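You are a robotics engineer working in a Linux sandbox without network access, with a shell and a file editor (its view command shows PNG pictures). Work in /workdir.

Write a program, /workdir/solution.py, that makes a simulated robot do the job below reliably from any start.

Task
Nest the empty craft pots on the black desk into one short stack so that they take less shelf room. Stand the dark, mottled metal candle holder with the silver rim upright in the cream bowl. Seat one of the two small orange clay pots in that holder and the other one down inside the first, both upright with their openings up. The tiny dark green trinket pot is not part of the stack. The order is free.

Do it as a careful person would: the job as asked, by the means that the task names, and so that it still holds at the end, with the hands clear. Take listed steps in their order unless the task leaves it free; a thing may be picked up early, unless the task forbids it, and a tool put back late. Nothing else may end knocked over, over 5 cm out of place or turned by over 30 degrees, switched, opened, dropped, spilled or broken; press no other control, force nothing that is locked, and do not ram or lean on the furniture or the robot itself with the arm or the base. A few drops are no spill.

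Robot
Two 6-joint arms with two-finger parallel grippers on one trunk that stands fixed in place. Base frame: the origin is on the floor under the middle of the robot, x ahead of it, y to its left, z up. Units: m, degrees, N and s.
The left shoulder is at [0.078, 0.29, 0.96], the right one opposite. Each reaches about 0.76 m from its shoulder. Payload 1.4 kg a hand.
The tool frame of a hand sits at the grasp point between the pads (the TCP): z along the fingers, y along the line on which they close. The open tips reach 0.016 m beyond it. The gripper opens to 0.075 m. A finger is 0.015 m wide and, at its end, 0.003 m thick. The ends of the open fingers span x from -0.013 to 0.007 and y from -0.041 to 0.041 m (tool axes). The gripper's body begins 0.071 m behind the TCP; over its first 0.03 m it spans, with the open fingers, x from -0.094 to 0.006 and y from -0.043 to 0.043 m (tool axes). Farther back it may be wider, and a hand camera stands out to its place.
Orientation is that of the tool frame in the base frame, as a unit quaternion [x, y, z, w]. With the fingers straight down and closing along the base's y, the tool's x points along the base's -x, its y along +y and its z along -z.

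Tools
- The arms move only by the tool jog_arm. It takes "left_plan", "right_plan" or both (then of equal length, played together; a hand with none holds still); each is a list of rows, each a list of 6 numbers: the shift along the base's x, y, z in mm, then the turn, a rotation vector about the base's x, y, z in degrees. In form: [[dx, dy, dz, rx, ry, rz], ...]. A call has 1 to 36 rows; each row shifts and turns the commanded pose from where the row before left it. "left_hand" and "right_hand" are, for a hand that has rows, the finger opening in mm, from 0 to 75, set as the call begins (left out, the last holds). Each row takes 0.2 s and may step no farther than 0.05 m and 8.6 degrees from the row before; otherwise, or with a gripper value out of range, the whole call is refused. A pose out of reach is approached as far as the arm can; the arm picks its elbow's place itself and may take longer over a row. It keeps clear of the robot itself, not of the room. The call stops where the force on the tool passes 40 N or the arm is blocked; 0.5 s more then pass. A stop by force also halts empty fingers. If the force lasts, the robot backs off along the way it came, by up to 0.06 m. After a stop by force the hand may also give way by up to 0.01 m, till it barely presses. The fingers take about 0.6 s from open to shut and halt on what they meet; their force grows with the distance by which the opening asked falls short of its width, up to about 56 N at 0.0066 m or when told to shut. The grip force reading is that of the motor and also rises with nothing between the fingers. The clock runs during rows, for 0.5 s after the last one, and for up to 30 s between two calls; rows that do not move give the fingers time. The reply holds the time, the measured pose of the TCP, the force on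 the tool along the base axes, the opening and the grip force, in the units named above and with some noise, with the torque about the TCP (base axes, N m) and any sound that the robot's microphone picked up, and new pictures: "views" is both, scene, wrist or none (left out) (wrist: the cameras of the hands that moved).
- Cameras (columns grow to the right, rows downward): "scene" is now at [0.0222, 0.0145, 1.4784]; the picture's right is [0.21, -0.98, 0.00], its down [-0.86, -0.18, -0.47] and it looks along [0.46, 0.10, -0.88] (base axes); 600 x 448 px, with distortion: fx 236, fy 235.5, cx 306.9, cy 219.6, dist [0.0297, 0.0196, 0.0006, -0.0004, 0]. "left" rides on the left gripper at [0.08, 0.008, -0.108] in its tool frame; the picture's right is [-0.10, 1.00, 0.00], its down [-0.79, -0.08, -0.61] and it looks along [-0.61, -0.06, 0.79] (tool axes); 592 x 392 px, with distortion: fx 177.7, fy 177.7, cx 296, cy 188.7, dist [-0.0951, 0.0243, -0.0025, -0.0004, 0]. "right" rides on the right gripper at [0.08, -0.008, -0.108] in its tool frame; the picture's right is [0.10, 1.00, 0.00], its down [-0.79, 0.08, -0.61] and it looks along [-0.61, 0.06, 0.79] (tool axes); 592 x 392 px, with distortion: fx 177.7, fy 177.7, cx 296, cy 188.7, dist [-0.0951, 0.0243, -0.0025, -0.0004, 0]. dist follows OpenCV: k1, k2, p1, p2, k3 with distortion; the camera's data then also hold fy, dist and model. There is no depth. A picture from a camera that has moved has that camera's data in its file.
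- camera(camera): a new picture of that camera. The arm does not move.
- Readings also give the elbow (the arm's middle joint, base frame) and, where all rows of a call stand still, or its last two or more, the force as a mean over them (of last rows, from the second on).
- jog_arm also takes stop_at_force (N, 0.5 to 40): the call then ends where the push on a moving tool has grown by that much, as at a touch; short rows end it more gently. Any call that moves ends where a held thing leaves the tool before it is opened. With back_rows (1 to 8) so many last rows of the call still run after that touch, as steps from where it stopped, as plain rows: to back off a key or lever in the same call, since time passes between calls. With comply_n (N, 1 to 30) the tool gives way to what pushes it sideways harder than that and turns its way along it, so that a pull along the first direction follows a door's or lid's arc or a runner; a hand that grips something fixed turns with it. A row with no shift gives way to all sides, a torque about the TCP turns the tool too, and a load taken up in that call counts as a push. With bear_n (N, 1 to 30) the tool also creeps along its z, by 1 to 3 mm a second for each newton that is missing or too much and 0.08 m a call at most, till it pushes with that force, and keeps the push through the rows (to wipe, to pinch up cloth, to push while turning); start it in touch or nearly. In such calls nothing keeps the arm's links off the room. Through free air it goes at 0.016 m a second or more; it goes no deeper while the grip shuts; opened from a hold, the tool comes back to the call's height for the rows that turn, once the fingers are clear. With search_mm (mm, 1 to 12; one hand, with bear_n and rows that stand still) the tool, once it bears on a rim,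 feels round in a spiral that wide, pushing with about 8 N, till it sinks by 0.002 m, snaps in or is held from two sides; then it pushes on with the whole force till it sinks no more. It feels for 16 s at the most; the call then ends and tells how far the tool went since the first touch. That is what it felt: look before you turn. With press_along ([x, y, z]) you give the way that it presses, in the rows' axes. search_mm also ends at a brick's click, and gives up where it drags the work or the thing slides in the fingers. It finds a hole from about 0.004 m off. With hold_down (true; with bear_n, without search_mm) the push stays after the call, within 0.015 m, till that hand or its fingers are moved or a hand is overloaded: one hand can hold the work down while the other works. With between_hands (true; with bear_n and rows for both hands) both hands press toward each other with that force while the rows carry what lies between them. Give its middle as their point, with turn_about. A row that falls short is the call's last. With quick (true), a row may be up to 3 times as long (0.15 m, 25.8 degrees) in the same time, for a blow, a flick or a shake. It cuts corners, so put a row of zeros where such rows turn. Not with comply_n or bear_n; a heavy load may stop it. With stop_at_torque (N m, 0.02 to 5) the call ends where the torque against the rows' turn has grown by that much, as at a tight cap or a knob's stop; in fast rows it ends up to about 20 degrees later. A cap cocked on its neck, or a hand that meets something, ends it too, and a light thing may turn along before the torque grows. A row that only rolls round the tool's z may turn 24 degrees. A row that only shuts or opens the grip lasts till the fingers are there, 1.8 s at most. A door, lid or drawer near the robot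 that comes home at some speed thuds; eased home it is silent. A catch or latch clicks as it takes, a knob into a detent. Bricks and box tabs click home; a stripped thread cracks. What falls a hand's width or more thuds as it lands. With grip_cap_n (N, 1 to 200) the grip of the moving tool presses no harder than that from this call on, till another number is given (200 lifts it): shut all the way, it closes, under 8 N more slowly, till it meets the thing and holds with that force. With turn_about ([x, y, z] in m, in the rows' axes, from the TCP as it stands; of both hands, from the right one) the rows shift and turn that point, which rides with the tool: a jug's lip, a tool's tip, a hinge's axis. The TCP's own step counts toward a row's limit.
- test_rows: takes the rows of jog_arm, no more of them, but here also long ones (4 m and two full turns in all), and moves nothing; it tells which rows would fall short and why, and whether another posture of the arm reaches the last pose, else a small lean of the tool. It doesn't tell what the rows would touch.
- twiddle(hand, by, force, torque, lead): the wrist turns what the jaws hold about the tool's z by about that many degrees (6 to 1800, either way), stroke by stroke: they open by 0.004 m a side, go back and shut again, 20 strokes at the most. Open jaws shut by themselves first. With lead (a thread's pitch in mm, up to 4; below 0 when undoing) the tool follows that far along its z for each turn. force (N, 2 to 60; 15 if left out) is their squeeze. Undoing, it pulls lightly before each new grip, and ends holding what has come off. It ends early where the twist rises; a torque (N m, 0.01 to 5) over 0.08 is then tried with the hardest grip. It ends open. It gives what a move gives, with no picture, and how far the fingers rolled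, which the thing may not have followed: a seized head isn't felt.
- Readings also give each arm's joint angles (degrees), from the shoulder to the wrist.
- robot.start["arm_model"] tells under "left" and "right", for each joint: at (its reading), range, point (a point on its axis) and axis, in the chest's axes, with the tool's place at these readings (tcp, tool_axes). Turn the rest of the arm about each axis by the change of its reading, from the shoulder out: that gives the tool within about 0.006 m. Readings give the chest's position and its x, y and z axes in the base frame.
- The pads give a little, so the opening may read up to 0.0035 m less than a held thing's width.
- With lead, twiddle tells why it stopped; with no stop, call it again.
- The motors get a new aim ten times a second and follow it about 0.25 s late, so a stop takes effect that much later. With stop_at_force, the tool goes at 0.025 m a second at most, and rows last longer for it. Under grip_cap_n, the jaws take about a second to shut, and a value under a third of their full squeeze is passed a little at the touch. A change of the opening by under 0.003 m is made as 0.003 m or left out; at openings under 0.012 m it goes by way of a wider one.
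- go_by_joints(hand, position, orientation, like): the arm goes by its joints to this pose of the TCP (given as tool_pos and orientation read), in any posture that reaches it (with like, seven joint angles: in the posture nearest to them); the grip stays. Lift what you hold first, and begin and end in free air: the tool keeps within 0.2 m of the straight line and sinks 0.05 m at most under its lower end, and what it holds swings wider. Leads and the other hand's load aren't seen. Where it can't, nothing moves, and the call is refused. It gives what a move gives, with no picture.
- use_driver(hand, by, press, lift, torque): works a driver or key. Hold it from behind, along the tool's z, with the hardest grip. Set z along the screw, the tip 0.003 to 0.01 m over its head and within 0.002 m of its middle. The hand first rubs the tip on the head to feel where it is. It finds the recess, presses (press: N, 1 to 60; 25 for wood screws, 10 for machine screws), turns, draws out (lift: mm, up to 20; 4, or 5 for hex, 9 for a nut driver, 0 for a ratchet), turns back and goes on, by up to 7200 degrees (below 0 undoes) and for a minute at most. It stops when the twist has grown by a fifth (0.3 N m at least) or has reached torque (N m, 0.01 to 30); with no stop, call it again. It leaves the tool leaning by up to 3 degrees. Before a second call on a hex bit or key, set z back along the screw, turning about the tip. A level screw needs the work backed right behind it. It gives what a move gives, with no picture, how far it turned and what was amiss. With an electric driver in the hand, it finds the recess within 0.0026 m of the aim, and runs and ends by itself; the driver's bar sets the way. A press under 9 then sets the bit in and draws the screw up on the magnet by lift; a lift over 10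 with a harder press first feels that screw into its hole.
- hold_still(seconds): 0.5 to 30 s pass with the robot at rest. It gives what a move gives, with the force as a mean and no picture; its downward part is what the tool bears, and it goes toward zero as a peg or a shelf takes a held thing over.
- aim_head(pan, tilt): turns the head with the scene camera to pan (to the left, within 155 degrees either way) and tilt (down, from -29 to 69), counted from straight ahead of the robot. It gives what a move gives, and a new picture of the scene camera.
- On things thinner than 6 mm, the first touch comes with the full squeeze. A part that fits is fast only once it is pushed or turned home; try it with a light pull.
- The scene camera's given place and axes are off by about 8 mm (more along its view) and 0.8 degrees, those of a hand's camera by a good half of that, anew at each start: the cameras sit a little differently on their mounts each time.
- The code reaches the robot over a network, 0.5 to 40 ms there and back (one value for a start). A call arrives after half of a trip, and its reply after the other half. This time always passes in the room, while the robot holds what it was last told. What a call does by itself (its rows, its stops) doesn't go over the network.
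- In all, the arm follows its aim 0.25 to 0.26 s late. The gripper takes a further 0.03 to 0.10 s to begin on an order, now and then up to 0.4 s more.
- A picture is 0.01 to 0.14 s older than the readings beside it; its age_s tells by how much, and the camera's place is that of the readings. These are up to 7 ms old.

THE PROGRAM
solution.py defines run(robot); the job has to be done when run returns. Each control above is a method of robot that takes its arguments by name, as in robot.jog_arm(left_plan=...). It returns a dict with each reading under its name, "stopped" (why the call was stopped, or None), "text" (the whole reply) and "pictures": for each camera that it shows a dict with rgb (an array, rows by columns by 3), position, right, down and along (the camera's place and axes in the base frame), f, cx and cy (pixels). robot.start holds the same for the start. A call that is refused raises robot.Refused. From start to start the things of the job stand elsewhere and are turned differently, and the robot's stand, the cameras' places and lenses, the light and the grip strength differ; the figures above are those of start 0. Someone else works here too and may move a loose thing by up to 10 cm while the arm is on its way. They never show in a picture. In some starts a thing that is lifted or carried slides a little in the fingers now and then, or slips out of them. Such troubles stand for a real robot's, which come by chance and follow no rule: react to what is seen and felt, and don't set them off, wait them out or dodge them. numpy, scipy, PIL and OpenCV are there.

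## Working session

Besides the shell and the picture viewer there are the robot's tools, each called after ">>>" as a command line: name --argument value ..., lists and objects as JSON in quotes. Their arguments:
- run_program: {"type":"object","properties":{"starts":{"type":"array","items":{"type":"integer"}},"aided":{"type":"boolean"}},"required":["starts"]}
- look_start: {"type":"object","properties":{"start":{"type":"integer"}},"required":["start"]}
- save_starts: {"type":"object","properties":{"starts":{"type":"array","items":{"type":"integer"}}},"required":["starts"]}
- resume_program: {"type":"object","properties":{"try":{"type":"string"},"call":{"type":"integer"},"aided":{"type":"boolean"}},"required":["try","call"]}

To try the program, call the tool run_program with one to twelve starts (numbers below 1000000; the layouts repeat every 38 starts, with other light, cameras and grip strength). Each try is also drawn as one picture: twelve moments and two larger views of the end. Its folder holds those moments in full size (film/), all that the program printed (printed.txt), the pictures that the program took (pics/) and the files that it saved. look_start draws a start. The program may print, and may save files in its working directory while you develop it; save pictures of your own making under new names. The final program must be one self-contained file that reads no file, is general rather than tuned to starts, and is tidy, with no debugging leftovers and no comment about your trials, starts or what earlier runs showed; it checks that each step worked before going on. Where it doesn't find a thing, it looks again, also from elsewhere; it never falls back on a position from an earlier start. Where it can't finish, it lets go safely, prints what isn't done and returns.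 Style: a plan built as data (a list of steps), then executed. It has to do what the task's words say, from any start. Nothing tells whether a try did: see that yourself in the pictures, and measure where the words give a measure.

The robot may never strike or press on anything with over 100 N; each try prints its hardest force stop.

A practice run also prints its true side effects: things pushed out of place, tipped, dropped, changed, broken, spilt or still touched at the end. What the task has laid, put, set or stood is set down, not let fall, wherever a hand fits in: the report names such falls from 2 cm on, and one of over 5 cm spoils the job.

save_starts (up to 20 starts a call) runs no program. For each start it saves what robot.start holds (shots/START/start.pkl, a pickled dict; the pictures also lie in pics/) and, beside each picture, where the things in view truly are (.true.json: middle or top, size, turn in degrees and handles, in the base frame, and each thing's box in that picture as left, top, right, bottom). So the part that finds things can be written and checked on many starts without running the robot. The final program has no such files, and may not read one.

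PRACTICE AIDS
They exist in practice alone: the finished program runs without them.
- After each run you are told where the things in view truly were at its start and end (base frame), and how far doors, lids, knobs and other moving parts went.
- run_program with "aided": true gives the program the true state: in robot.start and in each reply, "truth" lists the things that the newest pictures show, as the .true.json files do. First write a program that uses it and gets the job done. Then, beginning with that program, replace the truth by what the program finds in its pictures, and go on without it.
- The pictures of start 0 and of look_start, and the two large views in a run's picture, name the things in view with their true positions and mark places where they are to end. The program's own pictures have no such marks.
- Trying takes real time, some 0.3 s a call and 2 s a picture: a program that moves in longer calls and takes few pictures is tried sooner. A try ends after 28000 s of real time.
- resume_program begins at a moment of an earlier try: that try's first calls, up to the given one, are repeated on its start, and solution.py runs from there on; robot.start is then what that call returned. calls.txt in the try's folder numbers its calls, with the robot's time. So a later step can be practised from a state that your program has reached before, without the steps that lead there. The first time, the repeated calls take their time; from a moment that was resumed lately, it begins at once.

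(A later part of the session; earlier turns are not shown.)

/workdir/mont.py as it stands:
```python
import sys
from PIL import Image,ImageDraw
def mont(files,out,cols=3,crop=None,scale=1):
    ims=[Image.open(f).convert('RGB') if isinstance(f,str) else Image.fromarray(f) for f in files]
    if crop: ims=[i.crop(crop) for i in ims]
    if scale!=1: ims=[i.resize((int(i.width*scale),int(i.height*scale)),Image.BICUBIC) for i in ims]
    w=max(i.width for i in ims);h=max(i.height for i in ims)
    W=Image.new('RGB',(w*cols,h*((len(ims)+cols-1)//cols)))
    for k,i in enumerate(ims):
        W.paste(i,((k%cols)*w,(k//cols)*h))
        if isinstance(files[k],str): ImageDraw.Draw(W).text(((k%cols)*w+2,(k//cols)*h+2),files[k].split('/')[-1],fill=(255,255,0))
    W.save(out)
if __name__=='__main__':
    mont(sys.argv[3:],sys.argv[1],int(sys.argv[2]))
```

```bash
cd /workdir && cat src/a_vision.py
```

```text
"""Nest two clay pots in the candle holder and stand the holder in the bowl.

The head camera maps the desk.  The hands' cameras then fit the things'
outlines, which gives both where a thing is and how far the hand truly is from
its reading.  The job is a list of steps; each one is checked by eye, and the
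list is made anew from a fresh map whenever a step fails.
"""
from contextlib import suppress
from dataclasses import dataclass, field, replace
from functools import lru_cache
from itertools import product

import cv2
import numpy as np
from scipy.spatial.transform import Rotation

DESK = 0.74
UP = np.array([0.0, 0.0, 1.0])
TOPPLED = 12


# ---------------------------------------------------------------- geometry

def unit(v):
    return v / max(np.linalg.norm(v), 1e-9)


def turn(rotvec):
    return Rotation.from_rotvec(rotvec).as_matrix()


def rotvec(matrix):
    return Rotation.from_matrix(matrix).as_rotvec()


def swing(a, b):
    """The shortest turn, as a rotation vector, that takes direction a to b."""
    normal = np.cross(a, b)
    size = np.linalg.norm(normal)
    return np.arctan2(size, a @ b) * (normal / size if size > 1e-9 else np.array([1.0, 0, 0]))


def angle(a, b):
    return np.degrees(np.linalg.norm(swing(a, b)))


def heading(degrees):
    return np.array([np.cos(np.radians(degrees)), np.sin(np.radians(degrees)), 0.0])


def apart(a, b):
    return np.hypot(a[0] - b[0], a[1] - b[1])


def without(things, thing):
    return [t for t in things if t is not thing]


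def grid(*axes):
    return np.stack(np.meshgrid(*axes, indexing="ij"), -1).reshape(-1, len(axes))


def ring(radius, height, count=36):
    t = np.linspace(0, 2 * np.pi, count, endpoint=False)
    return np.c_[radius * np.cos(t), radius * np.sin(t), np.full(count, height)]


def leaning(yaw, tilt):
    """The direction that leans by tilt from straight up toward heading yaw."""
    return np.sin(np.radians(tilt)) * heading(yaw) + np.cos(np.radians(tilt)) * UP


def attitude(yaw, tilt, roll=0.0):
    """Tool axes with the fingers leaning from straight down toward heading yaw."""
    return Rotation.from_euler("ZYZ", [yaw, 180 - tilt, roll], degrees=True).as_matrix()


# ------------------------------------------------------------------ things

@dataclass(frozen=True)
class Shape:
    """A round thing.  Its outline is given by rings (radius, height over the foot).
    What is seated in it has its foot at seat, give or take play (height, lean).
    On its side it leans by lying."""
    radius: float
    height: float
    foot: float
    cue: str
    solids: tuple
    mouth: tuple = None
    seat: float = 0.0
    play: tuple = None
    lying: float = 90.0


POT = Shape(0.027, 0.047, 0.017, "red", (((0.0267, 0.046), (0.0265, 0.036)), ((0.0233, 0.036), (0.017, 0.0))),
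            (0.0263, 0.0463), 0.026, (0.002, 3), 80.0)
HOLDER = Shape(0.042, 0.062, 0.042, "dark", (((0.0417, 0.0616), (0.0415, 0.0)),), (0.0386, 0.062), 0.0035, (0.0005, 1))
BOWL = Shape(0.064, 0.043, 0.046, "cream", (), (0.0642, 0.042), 0.009, (0.0015, 5))
TRINKET = Shape(0.026, 0.052, 0.026, "dark",
                (((0.014, 0.0), (0.024, 0.012), (0.026, 0.022), (0.019, 0.035), (0.006, 0.046)),))


@dataclass(eq=False)
class Thing:
    """pos is the middle of its foot; on is what it is seated in."""
    name: str
    shape: Shape
    pos: np.ndarray
    axis: np.ndarray = field(default_factory=UP.copy)
    on: "Thing" = None

    def points(self, local):
        return np.asarray(local) @ turn(swing(UP, self.axis)).T + self.pos

    def at(self, height):
        return self.pos + height * self.axis

    @property
    def middle(self):
        return self.at(self.shape.height / 2)

    @property
    def top(self):
        return self.at(self.shape.height)

    @property
    def seat(self):
        return self.at(self.shape.seat)

    @property
    def tilt(self):
        return angle(self.axis, UP)

    @property
    def body(self):
        """Points whose hull is the thing's outside."""
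        shape = self.shape
        return self.points(np.vstack([ring(*r) for r in sum(shape.solids, ()) or ((shape.foot, 0), shape.mouth)]))

    @property
    def root(self):
        return self.on.root if self.on else self

    def rides(self, other):
        return self.on is not None and (self.on is other or self.on.rides(other))

    def rested(self, place, axis=UP, floor=DESK):
        """A copy that rests on the floor with this axis and with its middle over place."""
        thing = replace(self, pos=np.r_[place[:2], 0] - axis * self.shape.height / 2, axis=axis, on=None)
        return replace(thing, pos=thing.pos + UP * (floor - thing.body[:, 2].min()))

    def follow(self, before, after):
        """Move as if fixed to a thing that went from one pose to another."""
        rotation = turn(swing(before.axis, after.axis))
        self.pos, self.axis = after.pos + rotation @ (self.pos - before.pos), rotation @ self.axis

    def move(self, to, things):
        """Take on another pose, together with all that is seated in it."""
        before = replace(self)
        for thing in things:
            if thing is self or thing.rides(self):
                thing.follow(before, to)

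    def cylindrical(self, points):
        """Each point's height along the axis, and how far outside the wall it lies."""
        shape, offsets = self.shape, points - self.pos
        height = offsets @ self.axis
        wall = shape.foot + (shape.radius - shape.foot) * np.clip(1.3 * height / shape.height, 0, 1)
        return height, np.linalg.norm(offsets - height[..., None] * self.axis, axis=-1) - wall

    def distance(self, points):
        """How near the nearest of the points comes to this thing.  Only the bowl has room for a hand inside."""
        height, outside = self.cylindrical(points)
        if self.shape is BOWL:
            outside = np.minimum(np.abs(outside) - 0.002, np.maximum(outside, height - self.shape.seat))
        return np.max([outside, height - self.shape.height, -height], 0).min()

    def hides(self, points, eye):
        """Which of the points this thing's wall or floor hides from the eye."""
        rays = points[:, None] + np.linspace(0.004, 1, 120)[:, None] * (eye - points)[:, None]
        height, outside = self.cylindrical(rays)
        level = (height > 0) & (height < self.shape.height + 0.002)
        from_outside = (level & (outside >= 0)).any(1) | (height[:, 0] < 0)
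        return (level & (outside < 0)).any(1) & from_outside


# ------------------------------------------------------------------ vision

@dataclass
class Outline:
    """Points in a thing's frame, their outward normals in the picture, and the share of the whole that they are."""
    features: tuple
    cue: str
    points: np.ndarray
    normals: np.ndarray
    share: float


class View:
    """A picture, its camera, and the cues in which the things stand out."""

    def __init__(self, picture):
        self.rgb = np.asarray(picture["rgb"], np.float32)
        self.pos = np.array(picture["position"], float)
        axes = np.array([picture["right"], picture["down"], picture["along"]], float).T
        self.rot = Rotation.from_matrix(axes).as_matrix()
        self.lens = np.array([[picture["f"], 0, picture["cx"]],
                              [0, picture.get("fy", picture["f"]), picture["cy"]], [0, 0, 1]], float)
        self.dist = np.array(picture.get("dist", np.zeros(5)), float)
        soft = cv2.GaussianBlur(self.rgb, (0, 0), 0.7)
        light = np.sqrt(soft.mean(2) + 10) / 4.5
        red, green, blue = soft.transpose(2, 0, 1)
        cast, around = np.median((red + 5) / (green + 5)), cv2.GaussianBlur(red + green, (0, 0), 5)
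        self.cues = {"dark": -light,
                     "cream": light + 14 * (green - blue) / (green + blue + 20),
                     "red": 3 * np.clip((red - cast * green) / (around + 20), 0, 0.45),
                     "glow": np.sqrt(np.maximum(red - 0.8 * green, 0) + 5) / 4.5}
        self.free = np.zeros(light.shape, np.float32)
        self.free[4:-4, 4:-4] = 1

    def pixels(self, points):
        local = (np.asarray(points) - self.pos) @ self.rot
        depth = np.maximum(local[..., 2], 0.25 * np.linalg.norm(local, axis=-1))
        x, y = local[..., 0] / depth, local[..., 1] / depth
        k1, k2, p1, p2, k3 = self.dist
        r = x * x + y * y
        gain = 1 + r * (k1 + r * (k2 + r * k3))
        bent = np.stack([x * gain + 2 * p1 * x * y + p2 * (r + 2 * x * x),
                         y * gain + p1 * (r + 2 * y * y) + 2 * p2 * x * y], -1)
        return bent * self.lens.diagonal()[:2] + self.lens[:2, 2]

    def ray(self, pixel):
        flat = cv2.undistortPointsIter(np.array([[pixel]], float), self.lens, self.dist, None, None, (3, 40, 1e-6))
        return unit(self.rot @ np.append(flat.ravel(), 1))

    def on_level(self, pixel, z):
        ray = self.ray(pixel)
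        return self.pos + ray * (z - self.pos[2]) / min(ray[2], -0.05)

    @staticmethod
    def sample(image, pixels):
        pixels = np.atleast_2d(pixels).astype(np.float32)
        flat = pixels.reshape(len(pixels), -1, 2)
        values = cv2.remap(image, flat[..., 0], flat[..., 1], cv2.INTER_LINEAR)
        return values.reshape(pixels.shape[:-1] + image.shape[2:])

    def cover(self, points):
        """Leave out of all fits what lies behind these points' hull."""
        cv2.fillConvexPoly(self.free, cv2.convexHull(self.pixels(points).astype(np.int32)), 0)

    def hull(self, thing, rings):
        local = np.vstack([ring(*r) for r in rings])
        pixels = self.pixels(thing.points(local)).astype(np.float32)
        order = cv2.convexHull(pixels, returnPoints=False).ravel()
        return local[order], pixels[order]

    def features(self, thing, others):
        """The cue, the solids and the mouth by which a thing shows from here.  Of a pot down in the holder
        only the lip is lit.  From above, the holder's wall mirrors the bowl; from the side, it has no mouth."""
        shape = thing.shape
        steep = unit(self.pos - thing.top) @ thing.axis
        if shape is POT:
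            sunk = any(o.shape is HOLDER and np.linalg.norm(o.at(0.052) - thing.top) < 0.02 for o in others)
            return ("glow", (), shape.mouth) if sunk else (shape.cue, shape.solids, None)
        if shape is HOLDER:
            mirrors = steep > 0.6 and any(o.shape is BOWL and apart(o.pos, thing.pos) < 0.08 for o in others)
            return shape.cue, () if mirrors else shape.solids, shape.mouth if steep > 0.12 else None
        return shape.cue, shape.solids, shape.mouth

    def outline(self, thing, others, features=None, count=48):
        """The part of a thing's outline that nothing hides."""
        cue, solids, mouth = features = features or self.features(thing, others)
        loops = [self.hull(thing, rings) for rings in solids + (((mouth,),) if mouth else ())]
        polygons = [pixels for _, pixels in loops[:len(solids)]]
        alike = [self.hull(o, rings)[1] for o in others if o.shape is thing.shape for rings in solids]
        points, normals, total = [], [], 0
        for index, (local, pixels) in enumerate(loops):
            number = count * 3 // 2 if index == len(solids) else count * 2 // 3 if mouth else count
            steps = np.roll(pixels, -1, 0) - pixels
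            lengths = np.linalg.norm(steps, axis=1) + 1e-9
            ends = np.cumsum(lengths)
            along = (np.arange(number) + 0.5) / number * ends[-1]
            side = np.searchsorted(ends, along)
            part = (1 - (ends[side] - along) / lengths[side])[:, None]
            spots = local[side] + part * (np.roll(local, -1, 0) - local)[side]
            seen = (pixels[side] + part * steps[side]).tolist()

            def clear_of(polygon, margin):
                return np.array([cv2.pointPolygonTest(polygon, p, True) < -margin for p in seen])

            keep = np.ones(number, bool)
            if index < len(solids):
                for polygon in polygons[:index] + polygons[index + 1:]:
                    keep &= clear_of(polygon, 0.7)
                if mouth:
                    keep &= spots[:, 2] < mouth[1] - 0.004
            total += keep.sum()
            for polygon in alike:
                keep &= clear_of(polygon, 2.0)
            points.append(spots[keep])
            normals.append((steps[side][:, ::-1] * [1, -1] / lengths[side, None])[keep])
        points, normals = np.vstack(points), np.vstack(normals)
        if len(points):
            world = thing.points(points)
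            keep = self.sample(self.free, self.pixels(world)) > 0.99
            for other in others:
                keep &= ~other.hides(world, self.pos)
            points, normals = points[keep], normals[keep]
        return Outline(features, cue, points, normals, len(points) / max(total, 1))

    def edges(self, cue, pixels, normals, reach):
        """The nearest strong edge along each normal, and how clear it is (0 to 1)."""
        offsets = np.arange(-reach - 1, reach + 1.01, 0.5)
        values = self.sample(self.cues[cue], pixels[:, None] + offsets[:, None] * normals[:, None])
        falls, offsets = values[:, :-4] - values[:, 4:], offsets[2:-2]
        best = np.argmax(falls * np.exp(-0.5 * (offsets / reach) ** 2), 1)
        inner = np.clip(best, 1, len(offsets) - 2)
        a, b, c = (falls[np.arange(len(pixels)), inner + k] for k in (-1, 0, 1))
        shift = offsets[inner] + 0.5 * np.clip(0.5 * (a - c) / np.minimum(a - 2 * b + c, -1e-6), -1, 1)
        return pixels + shift[:, None] * normals, np.clip(b / 0.18, 0, 1) * (best == inner)

    def contrast(self, outline, pixels):
        """For each placing of an outline (a row of pixels), how well its cue falls off across it."""
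        inner, outer = (self.sample(self.cues[outline.cue], pixels + k * outline.normals) for k in (-1.4, 1.4))
        return (np.tanh((inner - outer) / 0.15) * self.sample(self.free, pixels)).mean(-1)


@dataclass
class Match:
    """A thing's outline and the picture's edges that go with it."""
    outline: Outline
    edges: np.ndarray
    weights: np.ndarray

    @classmethod
    def of(cls, view, thing, others, reach, features=None):
        outline = view.outline(thing, others, features)
        if len(outline.points) < 8:
            return None
        pixels = view.pixels(thing.points(outline.points))
        return cls(outline, *view.edges(outline.cue, pixels, outline.normals, reach))

    def misses(self, view, world):
        return ((view.pixels(world) - self.edges) * self.outline.normals).sum(1)

    def quality(self, view, thing):
        return float(np.mean(self.weights * (np.abs(self.misses(view, thing.points(self.outline.points))) < 1.2)))

    def slopes(self, view, thing):
        world = thing.points(self.outline.points)
        misses = self.misses(view, world)
        slopes = np.array([self.misses(view, world + 1e-5 * e) - misses for e in np.eye(3)]).T / 1e-5
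        return world, misses, slopes


@dataclass
class Fit:
    thing: Thing
    match: Match = None
    quality: float = 0.0

    @property
    def share(self):
        return self.match.outline.share if self.match else 0.0


def nudged(thing, step):
    """A thing shifted, and turned about its middle."""
    axis = turn(step[3:]) @ thing.axis
    return replace(thing, pos=thing.middle + step[:3] - axis * thing.shape.height / 2, axis=axis)


def leeway(shift, lean):
    """The six ways in which a pose may be off, as columns of shift and turn."""
    return np.diag(np.r_[np.broadcast_to(shift, 3), np.radians(np.broadcast_to(lean, 3))])


def snap(view, guess, others, modes, reaches=(3, 2, 2), blur=0.0, features=None):
    """Fit a thing to the edges near its guessed outline, within the leeway given by modes.
    All edges together may be out by about blur pixels."""
    thing, amounts, features = guess, np.zeros(7), features or view.features(guess, others)
    for reach in reaches:
        match = Match.of(view, thing, others, reach, features)
        if match is None:
            return Fit(thing)
        for _ in range(2):
            world, misses, slopes = match.slopes(view, thing)
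            misses += blur * amounts[6]
            jacobian = np.c_[np.c_[slopes, np.cross(world - thing.middle, slopes)] @ modes, np.full(len(misses), blur)]
            weighted = jacobian.T * (match.weights / (1 + (misses / (0.35 * reach)) ** 2))
            amounts -= np.linalg.solve(weighted @ jacobian + np.eye(7), weighted @ misses + amounts)
            thing = nudged(guess, modes @ amounts[:6])
    match.edges -= blur * amounts[6] * match.outline.normals
    return Fit(thing, match, match.quality(view, thing))


def contrasts(view, guess, others, steps):
    """The contrast of a thing's outline after each of these shifts and turns."""
    outline = view.outline(guess, others, count=28)
    if len(outline.points) < 6:
        return np.zeros(len(steps))
    arms = guess.points(outline.points) - guess.middle
    placings = arms @ turn(-steps[:, 3:]) + guess.middle + steps[:, None, :3]
    return view.contrast(outline, view.pixels(placings))


def sweep(view, guess, others, reach):
    """The best place for a thing on its level, within reach of the guess, and the contrast there."""
    steps = grid(*[np.linspace(-reach, reach, 21)] * 2, *[[0]] * 4)
    scores = contrasts(view, guess, others, steps)
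    return nudged(guess, steps[scores.argmax()]), scores.max()


def spot(view, guess, others, span):
    """Look for a thing at its guessed place, then within span pixels of it, nearer or farther too."""
    near = snap(view, guess, others, leeway(0.005, 2))
    if near.quality > 0.8:
        return near
    sight = guess.middle - view.pos
    across = unit(np.cross(sight, view.rot[:, 1]))
    axes = np.array([across, unit(np.cross(sight, across))]) * np.linalg.norm(sight) / view.lens[0, 0]
    tries = grid(*[np.arange(-span, span + 1, 1.8)] * 2, np.linspace(-1, 1, 5) * min(0.18, 0.04 + span / 200))
    steps = np.c_[tries @ np.vstack([axes, sight]), np.zeros_like(tries)]
    scores = contrasts(view, guess, others, steps) - 0.08 * (tries[:, :2] ** 2).sum(1) / span ** 2
    best = Fit(guess)
    for _ in range(3):
        index = scores.argmax()
        around = [nudged(o, steps[index]) if o.rides(guess) else o for o in others]
        fit = snap(view, nudged(guess, steps[index]), around, leeway(0.02, 4), (5, 3, 2, 2), 0, view.features(guess, others))
        best = max(best, fit, key=lambda f: f.quality)
        if best.quality > 0.75:
            break
        scores[np.linalg.norm(tries - tries[index], axis=1) < 5] = -1
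    return best if best.quality > near.quality + 0.1 else near


def fit_seated(view, thing, others):
    """Fit a seated thing where it was last seen or, if that is clearly better, anywhere in its seat."""
    base = thing.on
    height, lean = base.shape.play
    anywhere, _ = sweep(view, replace(thing, pos=base.seat, axis=base.axis), others, 0.012)
    modes = leeway((0.002, 0.002, height), lean)
    near, far = (snap(view, guess, others, modes, (4, 3, 3), 0.5) for guess in (thing, anywhere))
    return far if far.quality > near.quality + 0.08 and far.share > 0.5 else near


def tumble(views, thing, others):
    """The resting pose that fits all the pictures best: upright, leaning, on its side or upside down."""
    floor = max([DESK] + [o.seat[2] for o in others if o.shape is BOWL and apart(o.pos, thing.middle) < 0.05])
    best = Fit(thing)
    for tilt, step in ((0, 360), (thing.shape.lying, 20), (180, 360), (35, 45)):
        for yaw in range(0, 360, step):
            guess = thing.rested(thing.middle, leaning(yaw, tilt), floor)
            fits = [spot(view, guess, others, 30) for view in views]
            quality = np.mean([fit.quality for fit in fits]) + 0.1 * (tilt == 0) - 0.1 * (tilt == 35)
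            if quality > best.quality:
                axis = sum(fit.thing.axis for fit in fits)
                axis = leaning(np.degrees(np.arctan2(axis[1], axis[0])), angle(axis, UP) if tilt == 35 else tilt)
                place = views[-1].on_level(views[-1].pixels(fits[-1].thing.middle), guess.middle[2])
                best = Fit(thing.rested(place, axis, floor), quality=quality)
    return best


def scan(view, shape, others=()):
    """The likeliest places of such a thing on the desk, with their contrast, best first."""
    tiles = grid(np.arange(0.3, 0.95, 0.1), np.arange(-0.55, 0.6, 0.1), [DESK])
    found = []
    for thing, score in sorted((sweep(view, Thing("", shape, tile), (), 0.05) for tile in tiles), key=lambda f: -f[1]):
        if all(apart(thing.pos, o.pos) > 0.8 * (shape.radius + o.shape.radius) for o in [*others, *(f[0] for f in found)]):
            found.append((thing, score))
    return found
```

```bash
cd /workdir && cat src/z_debug.py src/y_mess.py nt.sh calls.py lk.py tplan.py; ls runs | tail -20
```

```text
# ---- development hooks (not part of the final program)
import pickle as _pickle
import time as _time
np.set_printoptions(precision=1, suppress=True, linewidth=200)
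_run, _look, _looks, _log, _lines = run, Hand.look, [], [], []
_NAMES = {POT: "small clay pot", HOLDER: "votive holder", BOWL: "sorting bowl"}
_print = print


def _note(*a):
    _lines.append(" ".join(map(str, a)))


def print(*a):
    _note(*a)
    _print(*a)


class _Robot:
    def __init__(self, robot):
        self._r, self.start, self.Refused, self.n = robot, robot.start, robot.Refused, 0

    def __getattr__(self, name):
        def call(**k):
            reply = getattr(self._r, name)(**k)
            self.n += 1
            extra = [l for l in reply["text"].split("\n") if not l.startswith(("t:", "left_", "right_", "chest", "head", "left joints", "right joints", "truth", "stops so far"))]
            if reply.get("stopped"):
                print(f"  !! call {self.n} t={reply.get('t')}", extra)
            elif extra:
                _note(f"  !! call {self.n} t={reply.get('t')}", extra)
            _log.append((name, k, reply))
            return reply
        return call


def _pack(things):
    return [(t.name, t.pos.copy(), t.axis.copy(), things.index(t.on) if t.on else None) for t in things]


def _debug_look(self, things, target=None, span=24):
    state = dict(side=self.side, shift=self.shift, twist=self.twist, mount=self.mount, doubt=self.doubt, seen_from=self.seen_from,
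                 load=things.index(self.load) if self.load else None, held=self.held and (self.held.pos, self.held.axis),
                 planned=self.planned and (self.planned.pos, self.planned.rot, self.planned.opening), things=_pack(things), target=things.index(target) if target else None, span=span, call=len(_log))
    seen = _look(self, things, target, span)
    view = self.view
    im = cv2.resize((255 * (view.rgb / 255) ** 0.75).astype(np.uint8), None, fx=2, fy=2, interpolation=cv2.INTER_CUBIC)
    line = f"L{len(_looks):02d} c{self.robot.n} {self.side[0]} z={self.pos[2]:.3f} o={self.opening * 1000:.1f} miss={np.round((self.goal[0] - self.reading()[0]) * 1000).astype(int)} sh={np.round(self.shift * 1000).astype(int)} tw={np.degrees(rotvec(self.twist))}"
    for t in things:
        held = self.load and t.root is self.load
        points = view.outline(t, without(things, t)).points
        for u in view.pixels(t.points(points)) if len(points) else ():
            cv2.circle(im, tuple(int(round(c * 2 + 0.5)) for c in u), 1, (0, 255, 255) if held else (0, 255, 0) if t in seen else (255, 0, 0), -1)
        if held and t is self.load or target is not None and t.root is target.root:
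            line += f" | {t.name}{'*' if held else ''} q{seen.get(t, 0):.2f} {np.round((t.pos - [0, 0, DESK]) * 1000).astype(int)} {angle(t.axis, UP):.0f}d"
            T = [x for x in self.reply.get("truth", []) if x["name"] == _NAMES.get(t.shape)]
            if T:
                x = min(T, key=lambda x: np.linalg.norm((x["centre"] - t.middle) * [1, 1, 2]))
                line += f" e{np.round((t.middle - x['centre']) * 1000).astype(int)} {x['tilt']}d"
    _note(line + f" n{len(seen)}")
    cv2.putText(im, f"L{len(_looks):02d}", (360, 20), 0, 0.6, (255, 255, 0), 2)
    cv2.imwrite(f"look{len(_looks):02d}.jpg", im[:560, :, ::-1])
    _looks.append(state)
    return seen


Hand.look = _debug_look
_plan, _take, _calibrate = Job.plan, Job.take, Hand.calibrate


def _debug_plan(self):
    t = _time.process_time()
    _note("map", [(x.name[:7], *np.round(x.pos[:2] * 1000).astype(int).tolist(), round(x.tilt), x.on and x.on.name) for x in self.things])
    steps = _plan(self)
    print(f"plan {_time.process_time() - t:.0f}s:", "; ".join(f"{s.thing.name}>{s.base.name if s.base else np.round(s.spot[:2] * 100).astype(int)}{'' if s.axis[2] > 0.9 else 'lying'} {s.hand.side[0]}{angle(s.way.take.rot[:, 2], -UP):.0f}{'N' if s.way.haul else ''}" for s in steps))
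    return steps


def _debug_take(self, step):
    _note("==", step.thing.name, step.base and step.base.name, step.hand.side, np.round(step.way.take.pos * 1000))
    return _take(self, step)


def _debug_calibrate(self):
    score = _calibrate(self)
    _note(f"calibrate {self.side} {score:.2f}", self.mount * 1000)
    return score


_tumble, _tumbles = tumble, []


def tumble(views, thing, others):
    t = _time.process_time()
    fit = _tumble(views, thing, others)
    T = [x for x in _log[-1][2].get("truth", []) if x["name"] == _NAMES.get(thing.shape)]
    x = min(T, key=lambda x: np.linalg.norm(x["centre"] - thing.middle)) if T else None
    print(f"tumble{len(_tumbles)} {_time.process_time() - t:.0f}s {thing.name} q{fit.quality:.2f} tilt {fit.thing.tilt:.0f} yaw {np.degrees(np.arctan2(*fit.thing.axis[1::-1])):.0f}", np.round(fit.thing.middle * 1000), "truth", x and (x["centre"], x["tilt"]))
    _tumbles.append(([dict(rgb=v.rgb.astype(np.uint8), pos=v.pos, rot=v.rot, lens=v.lens, dist=v.dist, free=v.free.astype(np.uint8)) for v in views], _pack([replace(t, on=None) for t in [thing] + others]), x))
    return fit


Job.plan, Job.take, Hand.calibrate = _debug_plan, _debug_take, _debug_calibrate


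def run(robot):
    try:
        r = _Robot(robot)
        _run(r)
        x = r.aim_head(pan=0, tilt=52)
        print("end tilts", [(t["name"][-6:], t.get("tilt")) for t in x.get("truth", []) if "trinket" not in t["name"]])
    finally:
        open("notes.txt", "w").write("\n".join(_lines) + "\n")
        _pickle.dump((robot.start, _log), open("log.pkl", "wb"))
        _pickle.dump(_looks, open("looks.pkl", "wb"))
        _pickle.dump(_tumbles, open("tumbles.pkl", "wb"))


# ---- practice harness: drops a thing at random to make toppled states
MESSES, MESS_HOLDER = 2, False
_plan0, _messed = Job.plan, []


def _mess_plan(self):
    toppled = any(t.tilt > TOPPLED for t in self.things)
    if len(_messed) >= MESSES or toppled:
        return _plan0(self)
    rng = np.random.default_rng(int(self.robot.start["pictures"]["scene"]["rgb"].sum()) + len(_messed))
    _messed.append(1)
    thing = self.holder if MESS_HOLDER else self.pots[rng.integers(2)]
    spots = [s for s in self.spots if clearance(s, thing, self.things) > 0.05]
    for _ in range(200):
        step = Step(thing, spot=spots[rng.integers(len(spots))])
        if rehearse([step], self.hands, self.things) < 8:
            break
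    else:
        return _plan0(self)
    hand = step.hand
    self.take(step)
    hand.withdraw(UP, 0.08, 0.012)
    for _ in range(2000):
        goal = thing.rested(step.spot, leaning(rng.uniform(0, 360), rng.uniform(50, 100)), DESK + rng.uniform(0.03, 0.06))
        pos, rot = hand.grip.pose(goal, rng.uniform(0, 360))
        if hand.room(pos, rot)[0] > 0.02 and hand.room(pos + UP * 0.05, rot)[0] > 0.015 and hand.grip.gap(pos, rot, obstacles(self.things, thing)) > 0.02:
            break
    hand.go(pos + UP * 0.05, rot)
    hand.go(pos, rot)
    hand.carry(self.things)
    hand.set_fingers(0.075 if thing.shape is POT else 0.06)
    if thing.shape is HOLDER:
        hand.withdraw(goal.axis, 0.04)
    hand.load = None
    hand.withdraw(UP, 0.07)
    raise Setback("practice drop")


Job.plan = _mess_plan
#!/bin/sh
# nt.sh RUN PATTERN BEFORE AFTER
d=$(ls -d runs/*$1 | tail -1)
grep -B$3 -A$4 -E "$2" $d/notes.txt | sed -e 's/ sh=.*tw=\[[^]]*\]//' -e 's/| [a-z]* pot q0.00[^|]*|/|/' -e 's/approached as far as the arm can: //' -e 's/  */ /g'| cut -c1-250
import pickle,sys,glob,numpy as np
from scipy.spatial.transform import Rotation as R
np.set_printoptions(precision=1,suppress=True,linewidth=220)
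d=sys.argv[1];d=sorted(glob.glob(f'runs/{d}'))[-1] if '_' in d else sorted(glob.glob(f'runs/*_start{d}'))[-1]
start,log=pickle.load(open(d+'/log.pkl','rb'))
for i in range(int(sys.argv[2])-1,int(sys.argv[3])):
    n,k,r=log[i]
    side='left' if 'left_plan' in k else 'right'
    rows=np.array(k.get(side+'_plan',[[0]*6]))
    z=R.from_quat(r[side+'_orientation']).as_matrix()[:,2]
    ex=[l[:110] for l in r['text'].split('\n') if 'reach' in l or 'stopped' in l or 'sound' in l]
    print(i+1,r['t'],side[0],len(rows),rows.sum(0),k.get(side+'_hand',''),'->',np.array(r[side+'_tool_pos'])*1000,'tilt %.1f'%np.degrees(np.arccos(-z[2])),'o',r[side+'_opening'],'F',np.array(r[side+'_ft_force']),'q',np.array(r[side+'_joint angles'])[[1,3,4,5]],[e[e.find('row'):] for e in ex])
import sys,glob
from mont import mont
fs=[]
for a in sys.argv[1:]:
    d,ls=a.split(':');d=sorted(glob.glob(f'runs/{d}'))[-1] if '_' in d else sorted(glob.glob(f'runs/*_start{d}'))[-1]
    for l in ls.split(','):
        r=list(map(int,l.split('-')))
        fs+=[f'{d}/look{i:02d}.jpg' for i in range(r[0],r[-1]+1)]
mont(fs,'v/a.png',4,(280,20,900,520),0.62)
import pickle,sys,time,numpy as np
exec(''.join(open(f'src/{f}.py').read() for f in ('a_vision','b_hand','c_plan','d_job')))
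from lay import layout
class R: pass
def mk(s):
    r=R();r.start=pickle.load(open(f'shots/{s}/start.pkl','rb'))
    j=Job(r);L=layout(s)
    f=lambda p:np.r_[p[:2],DESK]
    j.bowl.pos=f(L['bowl']);j.holder.pos=f(L['holder'])
    for p,q in zip(j.pots,L['pots']):p.pos=f(q)
    j.things=[j.bowl,j.holder]+j.pots+[Thing('trinket',TRINKET,f(t)) for t in L['trinket']]
    j.spots=j.desk_spots(View(r.start['pictures']['scene']))
    return j
def show(steps): return "; ".join(f"{s.thing.name.split()[-1]}>{s.base.name.split()[-1] if s.base else np.round(s.spot[:2] * 100).astype(int)} {s.hand.side[0]}{angle(s.way.take.rot[:, 2], -UP):.0f}{'N' if s.way.haul else ''}" for s in steps)
if __name__=='__main__':
  for s in (map(int,sys.argv[1:]) if sys.argv[1:] else range(38)):
    j=mk(s)
    t=time.time()
    try: steps=j.plan()
    except Setback as e: print(s,e,len(j.spots)); continue
    print(s,f"{time.time()-t:.0f}s {rehearse(steps,j.hands,j.things):.1f}",show(steps),flush=True)
012_start25
012_start26
012_start28
012_start29
012_start3
012_start31
013_start12
014_start12
015_start12
015_start17
015_start32
015_start34
015_start35
015_start36
015_start41
015_start48
015_start49
015_start51
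015_start56
015_start71
```

```bash
cd /workdir && export OMP_NUM_THREADS=1 OPENBLAS_NUM_THREADS=1; cat runs/015_start51/notes.txt | sed -e 's/ tw=\[[^]]*\]//' -e 's/  */ /g' | cut -c1-230 | tail -48
```

```text
L11 c68 l z=0.838 o=20.1 miss=[1 1 2] sh=[-3 19 4] | pot q0.00 [391 326 0] 0d e[68 37 0] 0d n0
Setback: the pot is not where it was
L12 c74 l z=0.889 o=20.1 miss=[-2 -1 -8] sh=[ 3 18 5] | holder q0.78 [372 97 0] 0d e[ 2 15 0] 0d n1
L13 c75 l z=0.890 o=20.1 miss=[-2 -1 -8] sh=[ 2 17 6] | holder q0.78 [372 98 0] 0d e[ 2 16 0] 0d n1
L14 c77 l z=0.882 o=20.1 miss=[-3 1 -4] sh=[ 7 31 4] n2
L15 c79 l z=0.886 o=20.1 miss=[-5 0 -6] sh=[ 7 24 4] n1
tumble0 5s pot q1.08 tilt 0 yaw 0 [334. 309. 764.] truth ([0.323, 0.289, 0.763], 0)
L16 c82 r z=0.896 o=20.4 miss=[ -3 -3 -10] sh=[ 1 21 5] n1
L17 c84 r z=0.894 o=20.4 miss=[ -3 -5 -11] sh=[ 1 19 8] n2
tumble1 5s pot q1.08 tilt 0 yaw 0 [428. 2. 764.] truth ([0.423, -0.011, 0.763], 0)
map [('bowl', 607, 340, 0, None), ('holder', 375, 97, 0, None), ('pot', 325, 306, 0, None), ('pot', 430, 0, 0, None), ('trinket', 555, 290, 0, None), ('trinket', 460, 445, 0, None)]
plan 3s: pot>holder l12; pot>pot l17; holder>bowl l27
== pot holder left [-3. 23. 50.]
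L18 c87 l z=0.898 o=20.1 miss=[-4 -1 -8] sh=[ 3 28 4] | pot q0.86 [329 314 0] 0d e[ 6 25 0] 0d n3
L19 c90 l z=0.841 o=20.1 miss=[ 0 -1 -1] sh=[ 3 26 5] | pot q0.92 [329 314 0] 0d e[ 6 25 0] 0d n2
L20 c94 l z=0.789 o=20.1 miss=[ 0 -1 0] sh=[ 3 27 4] | pot q0.87 [328 314 0] 0d e[ 5 25 0] 0d n2
L21 c100 l z=0.864 o=2.4 miss=[3 2 5] sh=[ 3 26 4] | pot* q0.94 [332 319 72] 10d e[ 8 23 -2] 9d n2
L22 c102 l z=0.872 o=2.4 miss=[ 0 -3 -1] sh=[ 3 26 4] | holder q0.00 [375 98 0] 0d e[ 5 16 0] 0d | pot* q0.65 [372 101 83] 5d e[ 0 22 2] 1d n1
L23 c103 l z=0.881 o=2.4 miss=[ 0 -3 -1] sh=[ 4 27 13] | holder q0.57 [374 96 0] 0d e[ 4 14 0] 0d | pot* q0.76 [373 103 93] 5d e[ 1 24 12] 1d n2
L24 c107 l z=0.815 o=1.8 miss=[ 0 -1 0] sh=[ 4 24 3] | holder q0.75 [373 103 0] 0d e[ 3 22 0] 0d | pot* q0.61 [386 90 32] 22d e[ 4 21 7] 5d n2
L25 c116 l z=0.803 o=1.8 miss=[ -3 3 -19] sh=[ 4 23 -1] | holder q0.86 [372 104 0] 0d e[ 2 23 0] 0d | pot* q0.95 [363 98 18] 17d e[-1 21 0] 17d n2
L26 c122 l z=0.828 o=1.8 miss=[0 0 0] sh=[ 4 24 0] | holder q0.81 [372 103 0] 0d e[ 2 22 0] 0d | pot* q0.60 [373 102 38] 3d e[ 0 21 0] 3d n2
L27 c130 l z=0.793 o=1.8 miss=[-1 1 -1] sh=[ 4 23 -1] | holder q0.74 [372 105 0] 0d e[ 2 24 0] 0d | pot* q1.00 [372 99 4] 1d e[ 1 21 -1] 4d n2
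L28 c134 l z=0.871 o=12.0 miss=[-2 0 -1] sh=[ 4 17 0] | holder q0.87 [375 96 0] 0d e[ 4 15 0] 0d | pot q1.00 [372 93 4] 2d e[ 4 13 0] 0d n3
== pot pot left [-2. 0. 45.]
L29 c136 l z=0.897 o=75.0 miss=[-4 -2 -8] sh=[ 5 16 5] | pot q0.98 [427 3 0] 0d e[ 4 14 0] 0d n1
L30 c140 l z=0.833 o=75.0 miss=[-1 1 0] sh=[ 5 16 3] | pot q1.00 [427 3 0] 0d e[ 4 14 0] 0d n1
L31 c146 l z=0.781 o=75.0 miss=[ 3 -1 4] sh=[ 5 16 2] | pot q0.92 [428 3 0] 0d e[ 5 14 0] 0d n1
L32 c152 l z=0.868 o=49.8 miss=[-1 1 0] sh=[ 5 16 2] | pot* q1.00 [429 2 80] 1d e[ 5 13 0] 0d n1
L33 c154 l z=0.874 o=49.8 miss=[-2 1 -4] sh=[ 4 16 3] | holder q0.83 [376 96 0] 0d e[ 5 15 0] 0d | pot q1.00 [373 93 4] 2d e[ 5 13 0] 0d | pot* q0.93 [365 98 93] 6d e[ 1 19 5] 1d n3
L34 c157 l z=0.846 o=49.5 miss=[ 0 -1 -1] sh=[ 5 16 3] | holder q0.82 [375 96 0] 0d e[ 4 15 0] 0d | pot q0.96 [374 92 4] 2d e[ 6 13 1] 0d | pot* q0.83 [372 93 64] 3d e[ 0 19 4] 8d n3
L35 c167 l z=0.818 o=47.1 miss=[-7 4 -8] sh=[ 6 16 2] | holder q0.77 [370 97 0] 0d e[ 3 16 0] 0d | pot q0.00 [369 93 4] 2d e[ 9 10 -4] 44d | pot* q0.12 [383 88 36] 1d e[ 5 16 -1] 2d n2
L36 c172 l z=0.886 o=57.0 miss=[ 4 -3 5] sh=[ 6 17 -1] | holder q0.75 [371 94 0] 0d e[ 3 16 0] 0d | pot q0.00 [385 82 4] 2d e[24 2 -4] 44d | pot q0.84 [385 82 32] 2d e[ 5 13 -6] 3d n2
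== holder bowl left [-1. 39. 58.]
L37 c174 l z=0.898 o=15.3 miss=[1 3 1] sh=[ 6 16 0] | holder q0.72 [371 95 0] 0d e[ 3 17 0] 0d | pot q0.00 [385 84 4] 2d e[25 4 -4] 44d | pot q0.86 [385 84 33] 3d e[ 5 14 -6] 3d n2
L38 c178 l z=0.847 o=15.3 miss=[0 0 1] sh=[ 6 16 0] | holder q0.70 [372 95 0] 0d e[ 4 17 0] 0d | pot q0.00 [386 84 4] 2d e[26 3 -4] 44d | pot q0.88 [386 84 34] 3d e[ 6 14 -4] 3d n2
L39 c185 l z=0.799 o=15.3 miss=[ 0 -1 1] sh=[ 5 17 3] | holder q0.80 [372 92 0] 0d e[ 4 14 0] 0d | pot q0.00 [387 81 4] 2d e[26 1 -4] 44d | pot q0.00 [387 81 34] 3d e[ 7 12 -3] 4d n1
L40 c192 l z=0.860 o=2.1 miss=[1 0 2] sh=[ 5 17 3] | holder* q0.61 [372 91 65] 3d e[-1 18 5] 3d n1
L41 c194 l z=0.872 o=1.8 miss=[ 0 6 -7] sh=[ 5 15 5] | bowl q1.00 [608 343 0] 0d e[10 19 -1] 0d | holder* q0.80 [622 336 67] 13d e[10 16 9] 5d n2
L42 c200 l z=0.846 o=1.8 miss=[ 0 -1 -1] sh=[ 6 15 1] | bowl q1.00 [607 343 0] 0d e[ 9 19 -1] 0d | holder* q0.63 [612 342 42] 3d e[10 22 6] 9d n2
L43 c210 l z=0.819 o=1.8 miss=[-1 1 -4] sh=[ 5 16 2] | bowl q0.98 [607 341 0] 0d e[ 9 17 -1] 0d | holder* q0.78 [608 342 14] 0d e[ 9 21 5] 7d n2
 !! call 212 t=349.1 ['left hand out of reach, approached as far as the arm can: row 10 (row 10: joint 4 at its end (1 is at the shoulder); short by 0.007 m and 0.0 degrees)']
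 !! call 213 t=349.9 ['left hand out of reach, approached as far as the arm can: row 1 (row 1: joint 4 at its end (1 is at the shoulder); short by 0.005 m and 1.0 degrees)']
 !! call 214 t=350.6 ['left hand out of reach, approached as far as the arm can: row 1 (row 1: joint 4 at its end (1 is at the shoulder); short by 0.006 m and 0.0 degrees)']
 !! call 215 t=351.3 ['left hand out of reach, approached as far as the arm can: row 1 (row 1: joint 4 at its end (1 is at the shoulder); short by 0.008 m and 0.0 degrees)']
L44 c216 l z=0.882 o=12.0 miss=[0 0 0] sh=[ 6 16 1] | bowl q1.00 [606 341 0] 0d e[ 8 17 -1] 0d | holder q0.84 [607 339 6] 3d e[ 9 20 -3] 6d | pot q0.00 [621 334 11] 5d e[11 23 -5] 14d | pot q0.73 [621 334 45] 2d e[13 18 -6] 20d n3
Done: both pots are nested in the holder, and the holder stands in the bowl.
end tilts [('holder', 6), ('g bowl', 0), ('ay pot', 20), ('ay pot', 14)]
```

```bash
cd /workdir && export OMP_NUM_THREADS=1 OPENBLAS_NUM_THREADS=1; python3 calls.py 51 104 131 | cut -c1-190; echo; python3 calls.py 51 154 172 | cut -c1-190; python3 lk.py 51:22-25,33-36
```

```text
104 206.3 l 7 [ -3.3  -4.8 -22.   -1.1  -4.8   0.5]  -> [375.   91.5 841.8] tilt 15.9 o 0.0024 F [ 3.4 -0.8 -1.1] q [ 28.4 101.2  39.1  79. ] []
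105 207.6 l 4 [  0.    0.  -32.5   0.    0.    0. ]  -> [376.6  91.3 814.6] tilt 16.7 o 0.0018 F [0.5 0.9 1.7] q [ 30.6 104.8  32.1  79. ] []
106 208.5 l 2 [-2.1 -0.4 -2.3  0.4 -0.2  0.2]  -> [374.8  91.7 811.7] tilt 16.4 o 0.0018 F [1.2 0.6 0.4] q [ 30.5 105.5  31.4  79.4] []
107 209.2 l 1 [0. 0. 0. 0. 0. 0.]  -> [374.7  91.7 811.6] tilt 16.4 o 0.0018 F [1.6 0.4 0.1] q [ 30.5 105.5  31.4  79.4] []
108 213.3 l 17 [ 4.3  7.   0.   5.8 21.7 -1.6]  -> [376.9  96.5 812.2] tilt 17.4 o 0.0018 F [-5.4  2.8  0.7] q [50.1 75.3 64.3 75.4] []
109 214.2 l 2 [ 1.5  1.1 -0.1 -0.5  0.7 -0.1]  -> [378.9  97.9 811.9] tilt 18.4 o 0.0018 F [-5.4  1.7  0.3] q [51.  73.9 65.4 74.7] []
110 215.5 l 4 [  0.   0. -15.   0.   0.   0.]  -> [381.4  97.  806.3] tilt 18.1 o 0.0018 F [-2.6  0.9  4.1] q [51.7 73.9 64.3 74.7] []
111 216.4 l 2 [-2.5  0.7 -8.3  0.2  0.3  0. ]  -> [381.7  96.4 805.6] tilt 18.6 o 0.0018 F [ 5.3 -2.   7.7] q [51.6 74.2 63.9 74.1] []
112 217.4 l 2 [-2.8  1.2 -7.7  0.8  0.2 -0.2]  -> [381.1  95.1 805.3] tilt 18.4 o 0.0018 F [ 4.1 -2.1 11.1] q [51.5 74.4 63.6 74.2] []
113 218.7 l 4 [  0.   0. -14.   0.   0.   0.]  -> [381.2  95.1 804.4] tilt 18.7 o 0.0018 F [ 6.  -0.1 16.7] q [51.5 74.6 63.3 73.7] []
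114 219.6 l 2 [ 0.  0. -3.  0.  0.  0.]  -> [381.1  95.  804.2] tilt 18.7 o 0.0018 F [ 3.   0.4 17.9] q [51.6 74.6 63.3 73.7] []
115 220.5 l 2 [0. 0. 5. 0. 0. 0.]  -> [381.2  95.1 804.4] tilt 18.8 o 0.0018 F [ 4.5 -1.  15.8] q [51.5 74.6 63.3 73.7] []
116 221.2 l 1 [0. 0. 0. 0. 0. 0.]  -> [381.2  95.1 804.4] tilt 18.8 o 0.0018 F [ 3.9 -0.7 14. ] q [51.5 74.6 63.3 73.7] []
117 223.5 l 8 [ 0.   0.  34.3 -0.   0.   0. ]  -> [378.9  98.4 806.4] tilt 18.6 o 0.0018 F [ 1.6 -0.9  1.8] q [51.3 74.7 64.1 74.4] []
118 224.4 l 2 [-0.3 -0.6 11.7  0.3 -0.1 -0.2]  -> [371.2 100.  808.6] tilt 19.1 o 0.0018 F [ 2.  -0.9 -1.5] q [51.2 74.9 65.7 74.8] []
119 225.3 l 2 [ 6.6 -2.   9.7 -0.8 -1.3  0.3]  -> [375.4  98.9 816.6] tilt 18.8 o 0.0018 F [-0.9  0.4 -2.3] q [51.  73.2 67.2 74.9] []
120 228.3 l 12 [ -2.5   2.6   8.4  -3.5 -17.3  -0.5]  -> [376.3 101.8 825.9] tilt 12.2 o 0.0018 F [ 3.6 -0.8 -2.4] q [33.4 97.1 43.4 79.5] []
121 229.2 l 2 [-0.2 -1.3  1.7 -0.5 -0.7  0. ]  -> [376.3 100.3 828. ] tilt 12.6 o 0.0018 F [ 4.4 -1.6 -1.2] q [32.6 97.9 42.5 79.6] []
122 229.9 l 1 [0. 0. 0. 0. 0. 0.]  -> [376.3 100.3 827.9] tilt 12.5 o 0.0018 F [ 4.4 -1.9 -0.9] q [32.6 97.9 42.5 79.6] []
123 231.2 l 3 [ 0.3 -0.8 -7.5  0.5  2.4 -0.5]  -> [376.9  99.8 827. ] tilt 12.3 o 0.0018 F [-4.1  1.2  0.9] q [33.8 96.3 44.  79.2] []
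124 232.1 l 2 [-0.4 -0.1 -6.1  0.   1.2 -0.3]  -> [375.9  98.7 820.6] tilt 12.4 o 0.0018 F [-4.5  1.1 -0.4] q [35.5 95.2 44.8 78.4] []
125 233.4 l 4 [  0.   0. -15.   0.   0.   0.]  -> [379.3  97.  809.6] tilt 12.6 o 0.0018 F [-1.4 -0.2  1.5] q [37.  95.5 42.5 78.4] []
126 234.3 l 2 [-2.6  2.4 -3.9  0.3  0.3  0.2]  -> [375.8  99.6 804.4] tilt 12.4 o 0.0018 F [ 0.2 -0.4  0.3] q [37.3 96.4 42.  78.5] []
127 235.6 l 4 [  0.   0. -14.   0.   0.   0.]  -> [377.1  98.6 794.3] tilt 12.4 o 0.0018 F [ 3.  -1.4  2.1] q [38.6 96.8 40.  78.4] []
128 236.6 l 2 [ 0.  0. -3.  0.  0.  0.]  -> [377.2  98.8 793.9] tilt 12.4 o 0.0018 F [-0.1 -0.4  5.1] q [38.6 96.9 40.  78.4] []
129 237.5 l 2 [0. 0. 5. 0. 0. 0.]  -> [377.2  98.8 794.2] tilt 12.4 o 0.0018 F [ 0.5 -0.7  2.9] q [38.6 96.9 40.  78.4] []
130 238.2 l 1 [0. 0. 0. 0. 0. 0.]  -> [377.2  98.8 794.1] tilt 12.4 o 0.0018 F [ 0.  -1.2  2.3] q [38.6 96.9 40.  78.4] []
131 239.7 l 4 [0. 0. 0. 0. 0. 0.] 11.799999999999999 -> [377.2  98.  794.2] tilt 12.9 o 0.0117 F [ 1.2 -1.8  3. ] q [38.5 97.  39.8 78. ] []

154 270.5 l 1 [0. 0. 0. 0. 0. 0.]  -> [367.1  77.3 870.7] tilt 12.7 o 0.0498 F [ 2.9 -4.2 -0.9] q [25.3 98.  44.3 87.2] []
155 272.1 l 4 [  5.8  -3.6 -24.8  -3.3  -5.8   0.4]  -> [372.2  72.9 848. ] tilt 19.2 o 0.0495 F [ 3.7 -2.6 -0.7] q [ 23.2 107.3  30.5  87.3] []
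156 273.0 l 2 [-1.3  1.9 -5.1  0.4 -0.1  0.4]  -> [370.4  75.6 843.1] tilt 19.1 o 0.0495 F [ 3.4 -3.  -0.1] q [ 23.1 108.6  29.3  87.8] []
157 273.7 l 1 [0. 0. 0. 0. 0. 0.]  -> [370.3  75.6 843.1] tilt 19.1 o 0.0495 F [ 3.2 -2.  -1.5] q [ 23.1 108.6  29.3  87.8] []
158 275.1 l 3 [ 0.8 -2.  -6.6  2.7 -0.8 -0.3]  -> [371.5  74.8 841. ] tilt 18.9 o 0.0495 F [-1.1  2.1  0.6] q [ 23.6 108.4  29.1  90.8] []
159 276.0 l 2 [-0.  -1.6 -4.8  0.5  0.7 -0.3]  -> [372.1  74.3 835.6] tilt 18.1 o 0.0495 F [-3.1  3.1  0. ] q [ 24.9 107.7  29.3  90.8] []
160 276.9 l 2 [-0.6 -1.1  0.1  0.   0.2 -0.1]  -> [371.8  73.8 835.6] tilt 18.1 o 0.0495 F [-2.7  2.6 -0.3] q [ 24.9 107.7  29.3  90.8] []
161 278.2 l 4 [  0.   0. -15.   0.   0.   0.]  -> [378.   68.8 831.7] tilt 19.7 o 0.0495 F [ 0.7 -0.4  4.3] q [ 25.6 107.9  26.7  90.9] []
162 279.1 l 2 [-5.8  3.8 -9.8  0.9  1.4 -0. ]  -> [377.5  68.4 831.1] tilt 19.7 o 0.0495 F [-0.7  2.2  8. ] q [ 25.7 108.   26.6  91.3] []
163 280.1 l 2 [-5.4  4.2 -9.3  0.6  1.6 -0.1]  -> [377.8  69.1 830.3] tilt 19.7 o 0.0495 F [-2.3  1.2 12. ] q [ 25.8 108.   26.6  91.1] []
164 281.4 l 4 [  0.   0. -14.   0.   0.   0.]  -> [378.4  68.8 829.3] tilt 19.8 o 0.0495 F [-4.2  3.4 21. ] q [ 26.  108.   26.4  91.1] []
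165 282.3 l 2 [ 0.  0. -3.  0.  0.  0.]  -> [379.   69.2 829. ] tilt 19.8 o 0.0495 F [-6.6  3.7 22.6] q [ 26.  108.   26.2  91.1] []
166 283.7 l 2 [0. 0. 5. 0. 0. 0.]  -> [378.8  69.1 816.5] tilt 19.3 o 0.0471 F [ 0.7  0.  13.1] q [ 27.8 108.6  24.4  91. ] []
167 284.4 l 1 [0. 0. 0. 0. 0. 0.]  -> [378.9  69.1 816.5] tilt 19.3 o 0.0471 F [ 1.1 -0.2 11.5] q [ 27.8 108.6  24.4  91. ] []
168 286.2 l 4 [0. 0. 0. 0. 0. 0.] 57.1 -> [381.1  67.6 816.4] tilt 20.2 o 0.0567 F [-1.7  2.4 11.9] q [ 27.7 108.8  23.3  91.2] []
169 289.5 l 14 [ 0.   0.  82.7 -0.  -0.  -0. ]  -> [360.8  81.8 864. ] tilt 13.7 o 0.057 F [ 0.9 -0.3 -2.7] q [ 23.1 102.8  40.5  90.8] []
170 290.4 l 2 [ 4.2 -3.4 10.7 -1.  -1.3  0.1]  -> [364.8  78.  875.5] tilt 15.3 o 0.057 F [ 1.  -0.3 -1.7] q [ 22.  101.6  41.1  90.5] []
171 291.3 l 2 [ 4.5 -3.3 10.6 -0.9 -1.5  0. ]  -> [367.9  75.9 886.4] tilt 16.9 o 0.057 F [ 0.6  0.5 -2.3] q [ 20.6 101.2  41.2  90.5] []
172 292.0 l 1 [0. 0. 0. 0. 0. 0.]  -> [367.9  75.8 886.4] tilt 17.0 o 0.057 F [ 0.5  0.1 -2.1] q [ 20.6 101.2  41.2  90.5] []
```

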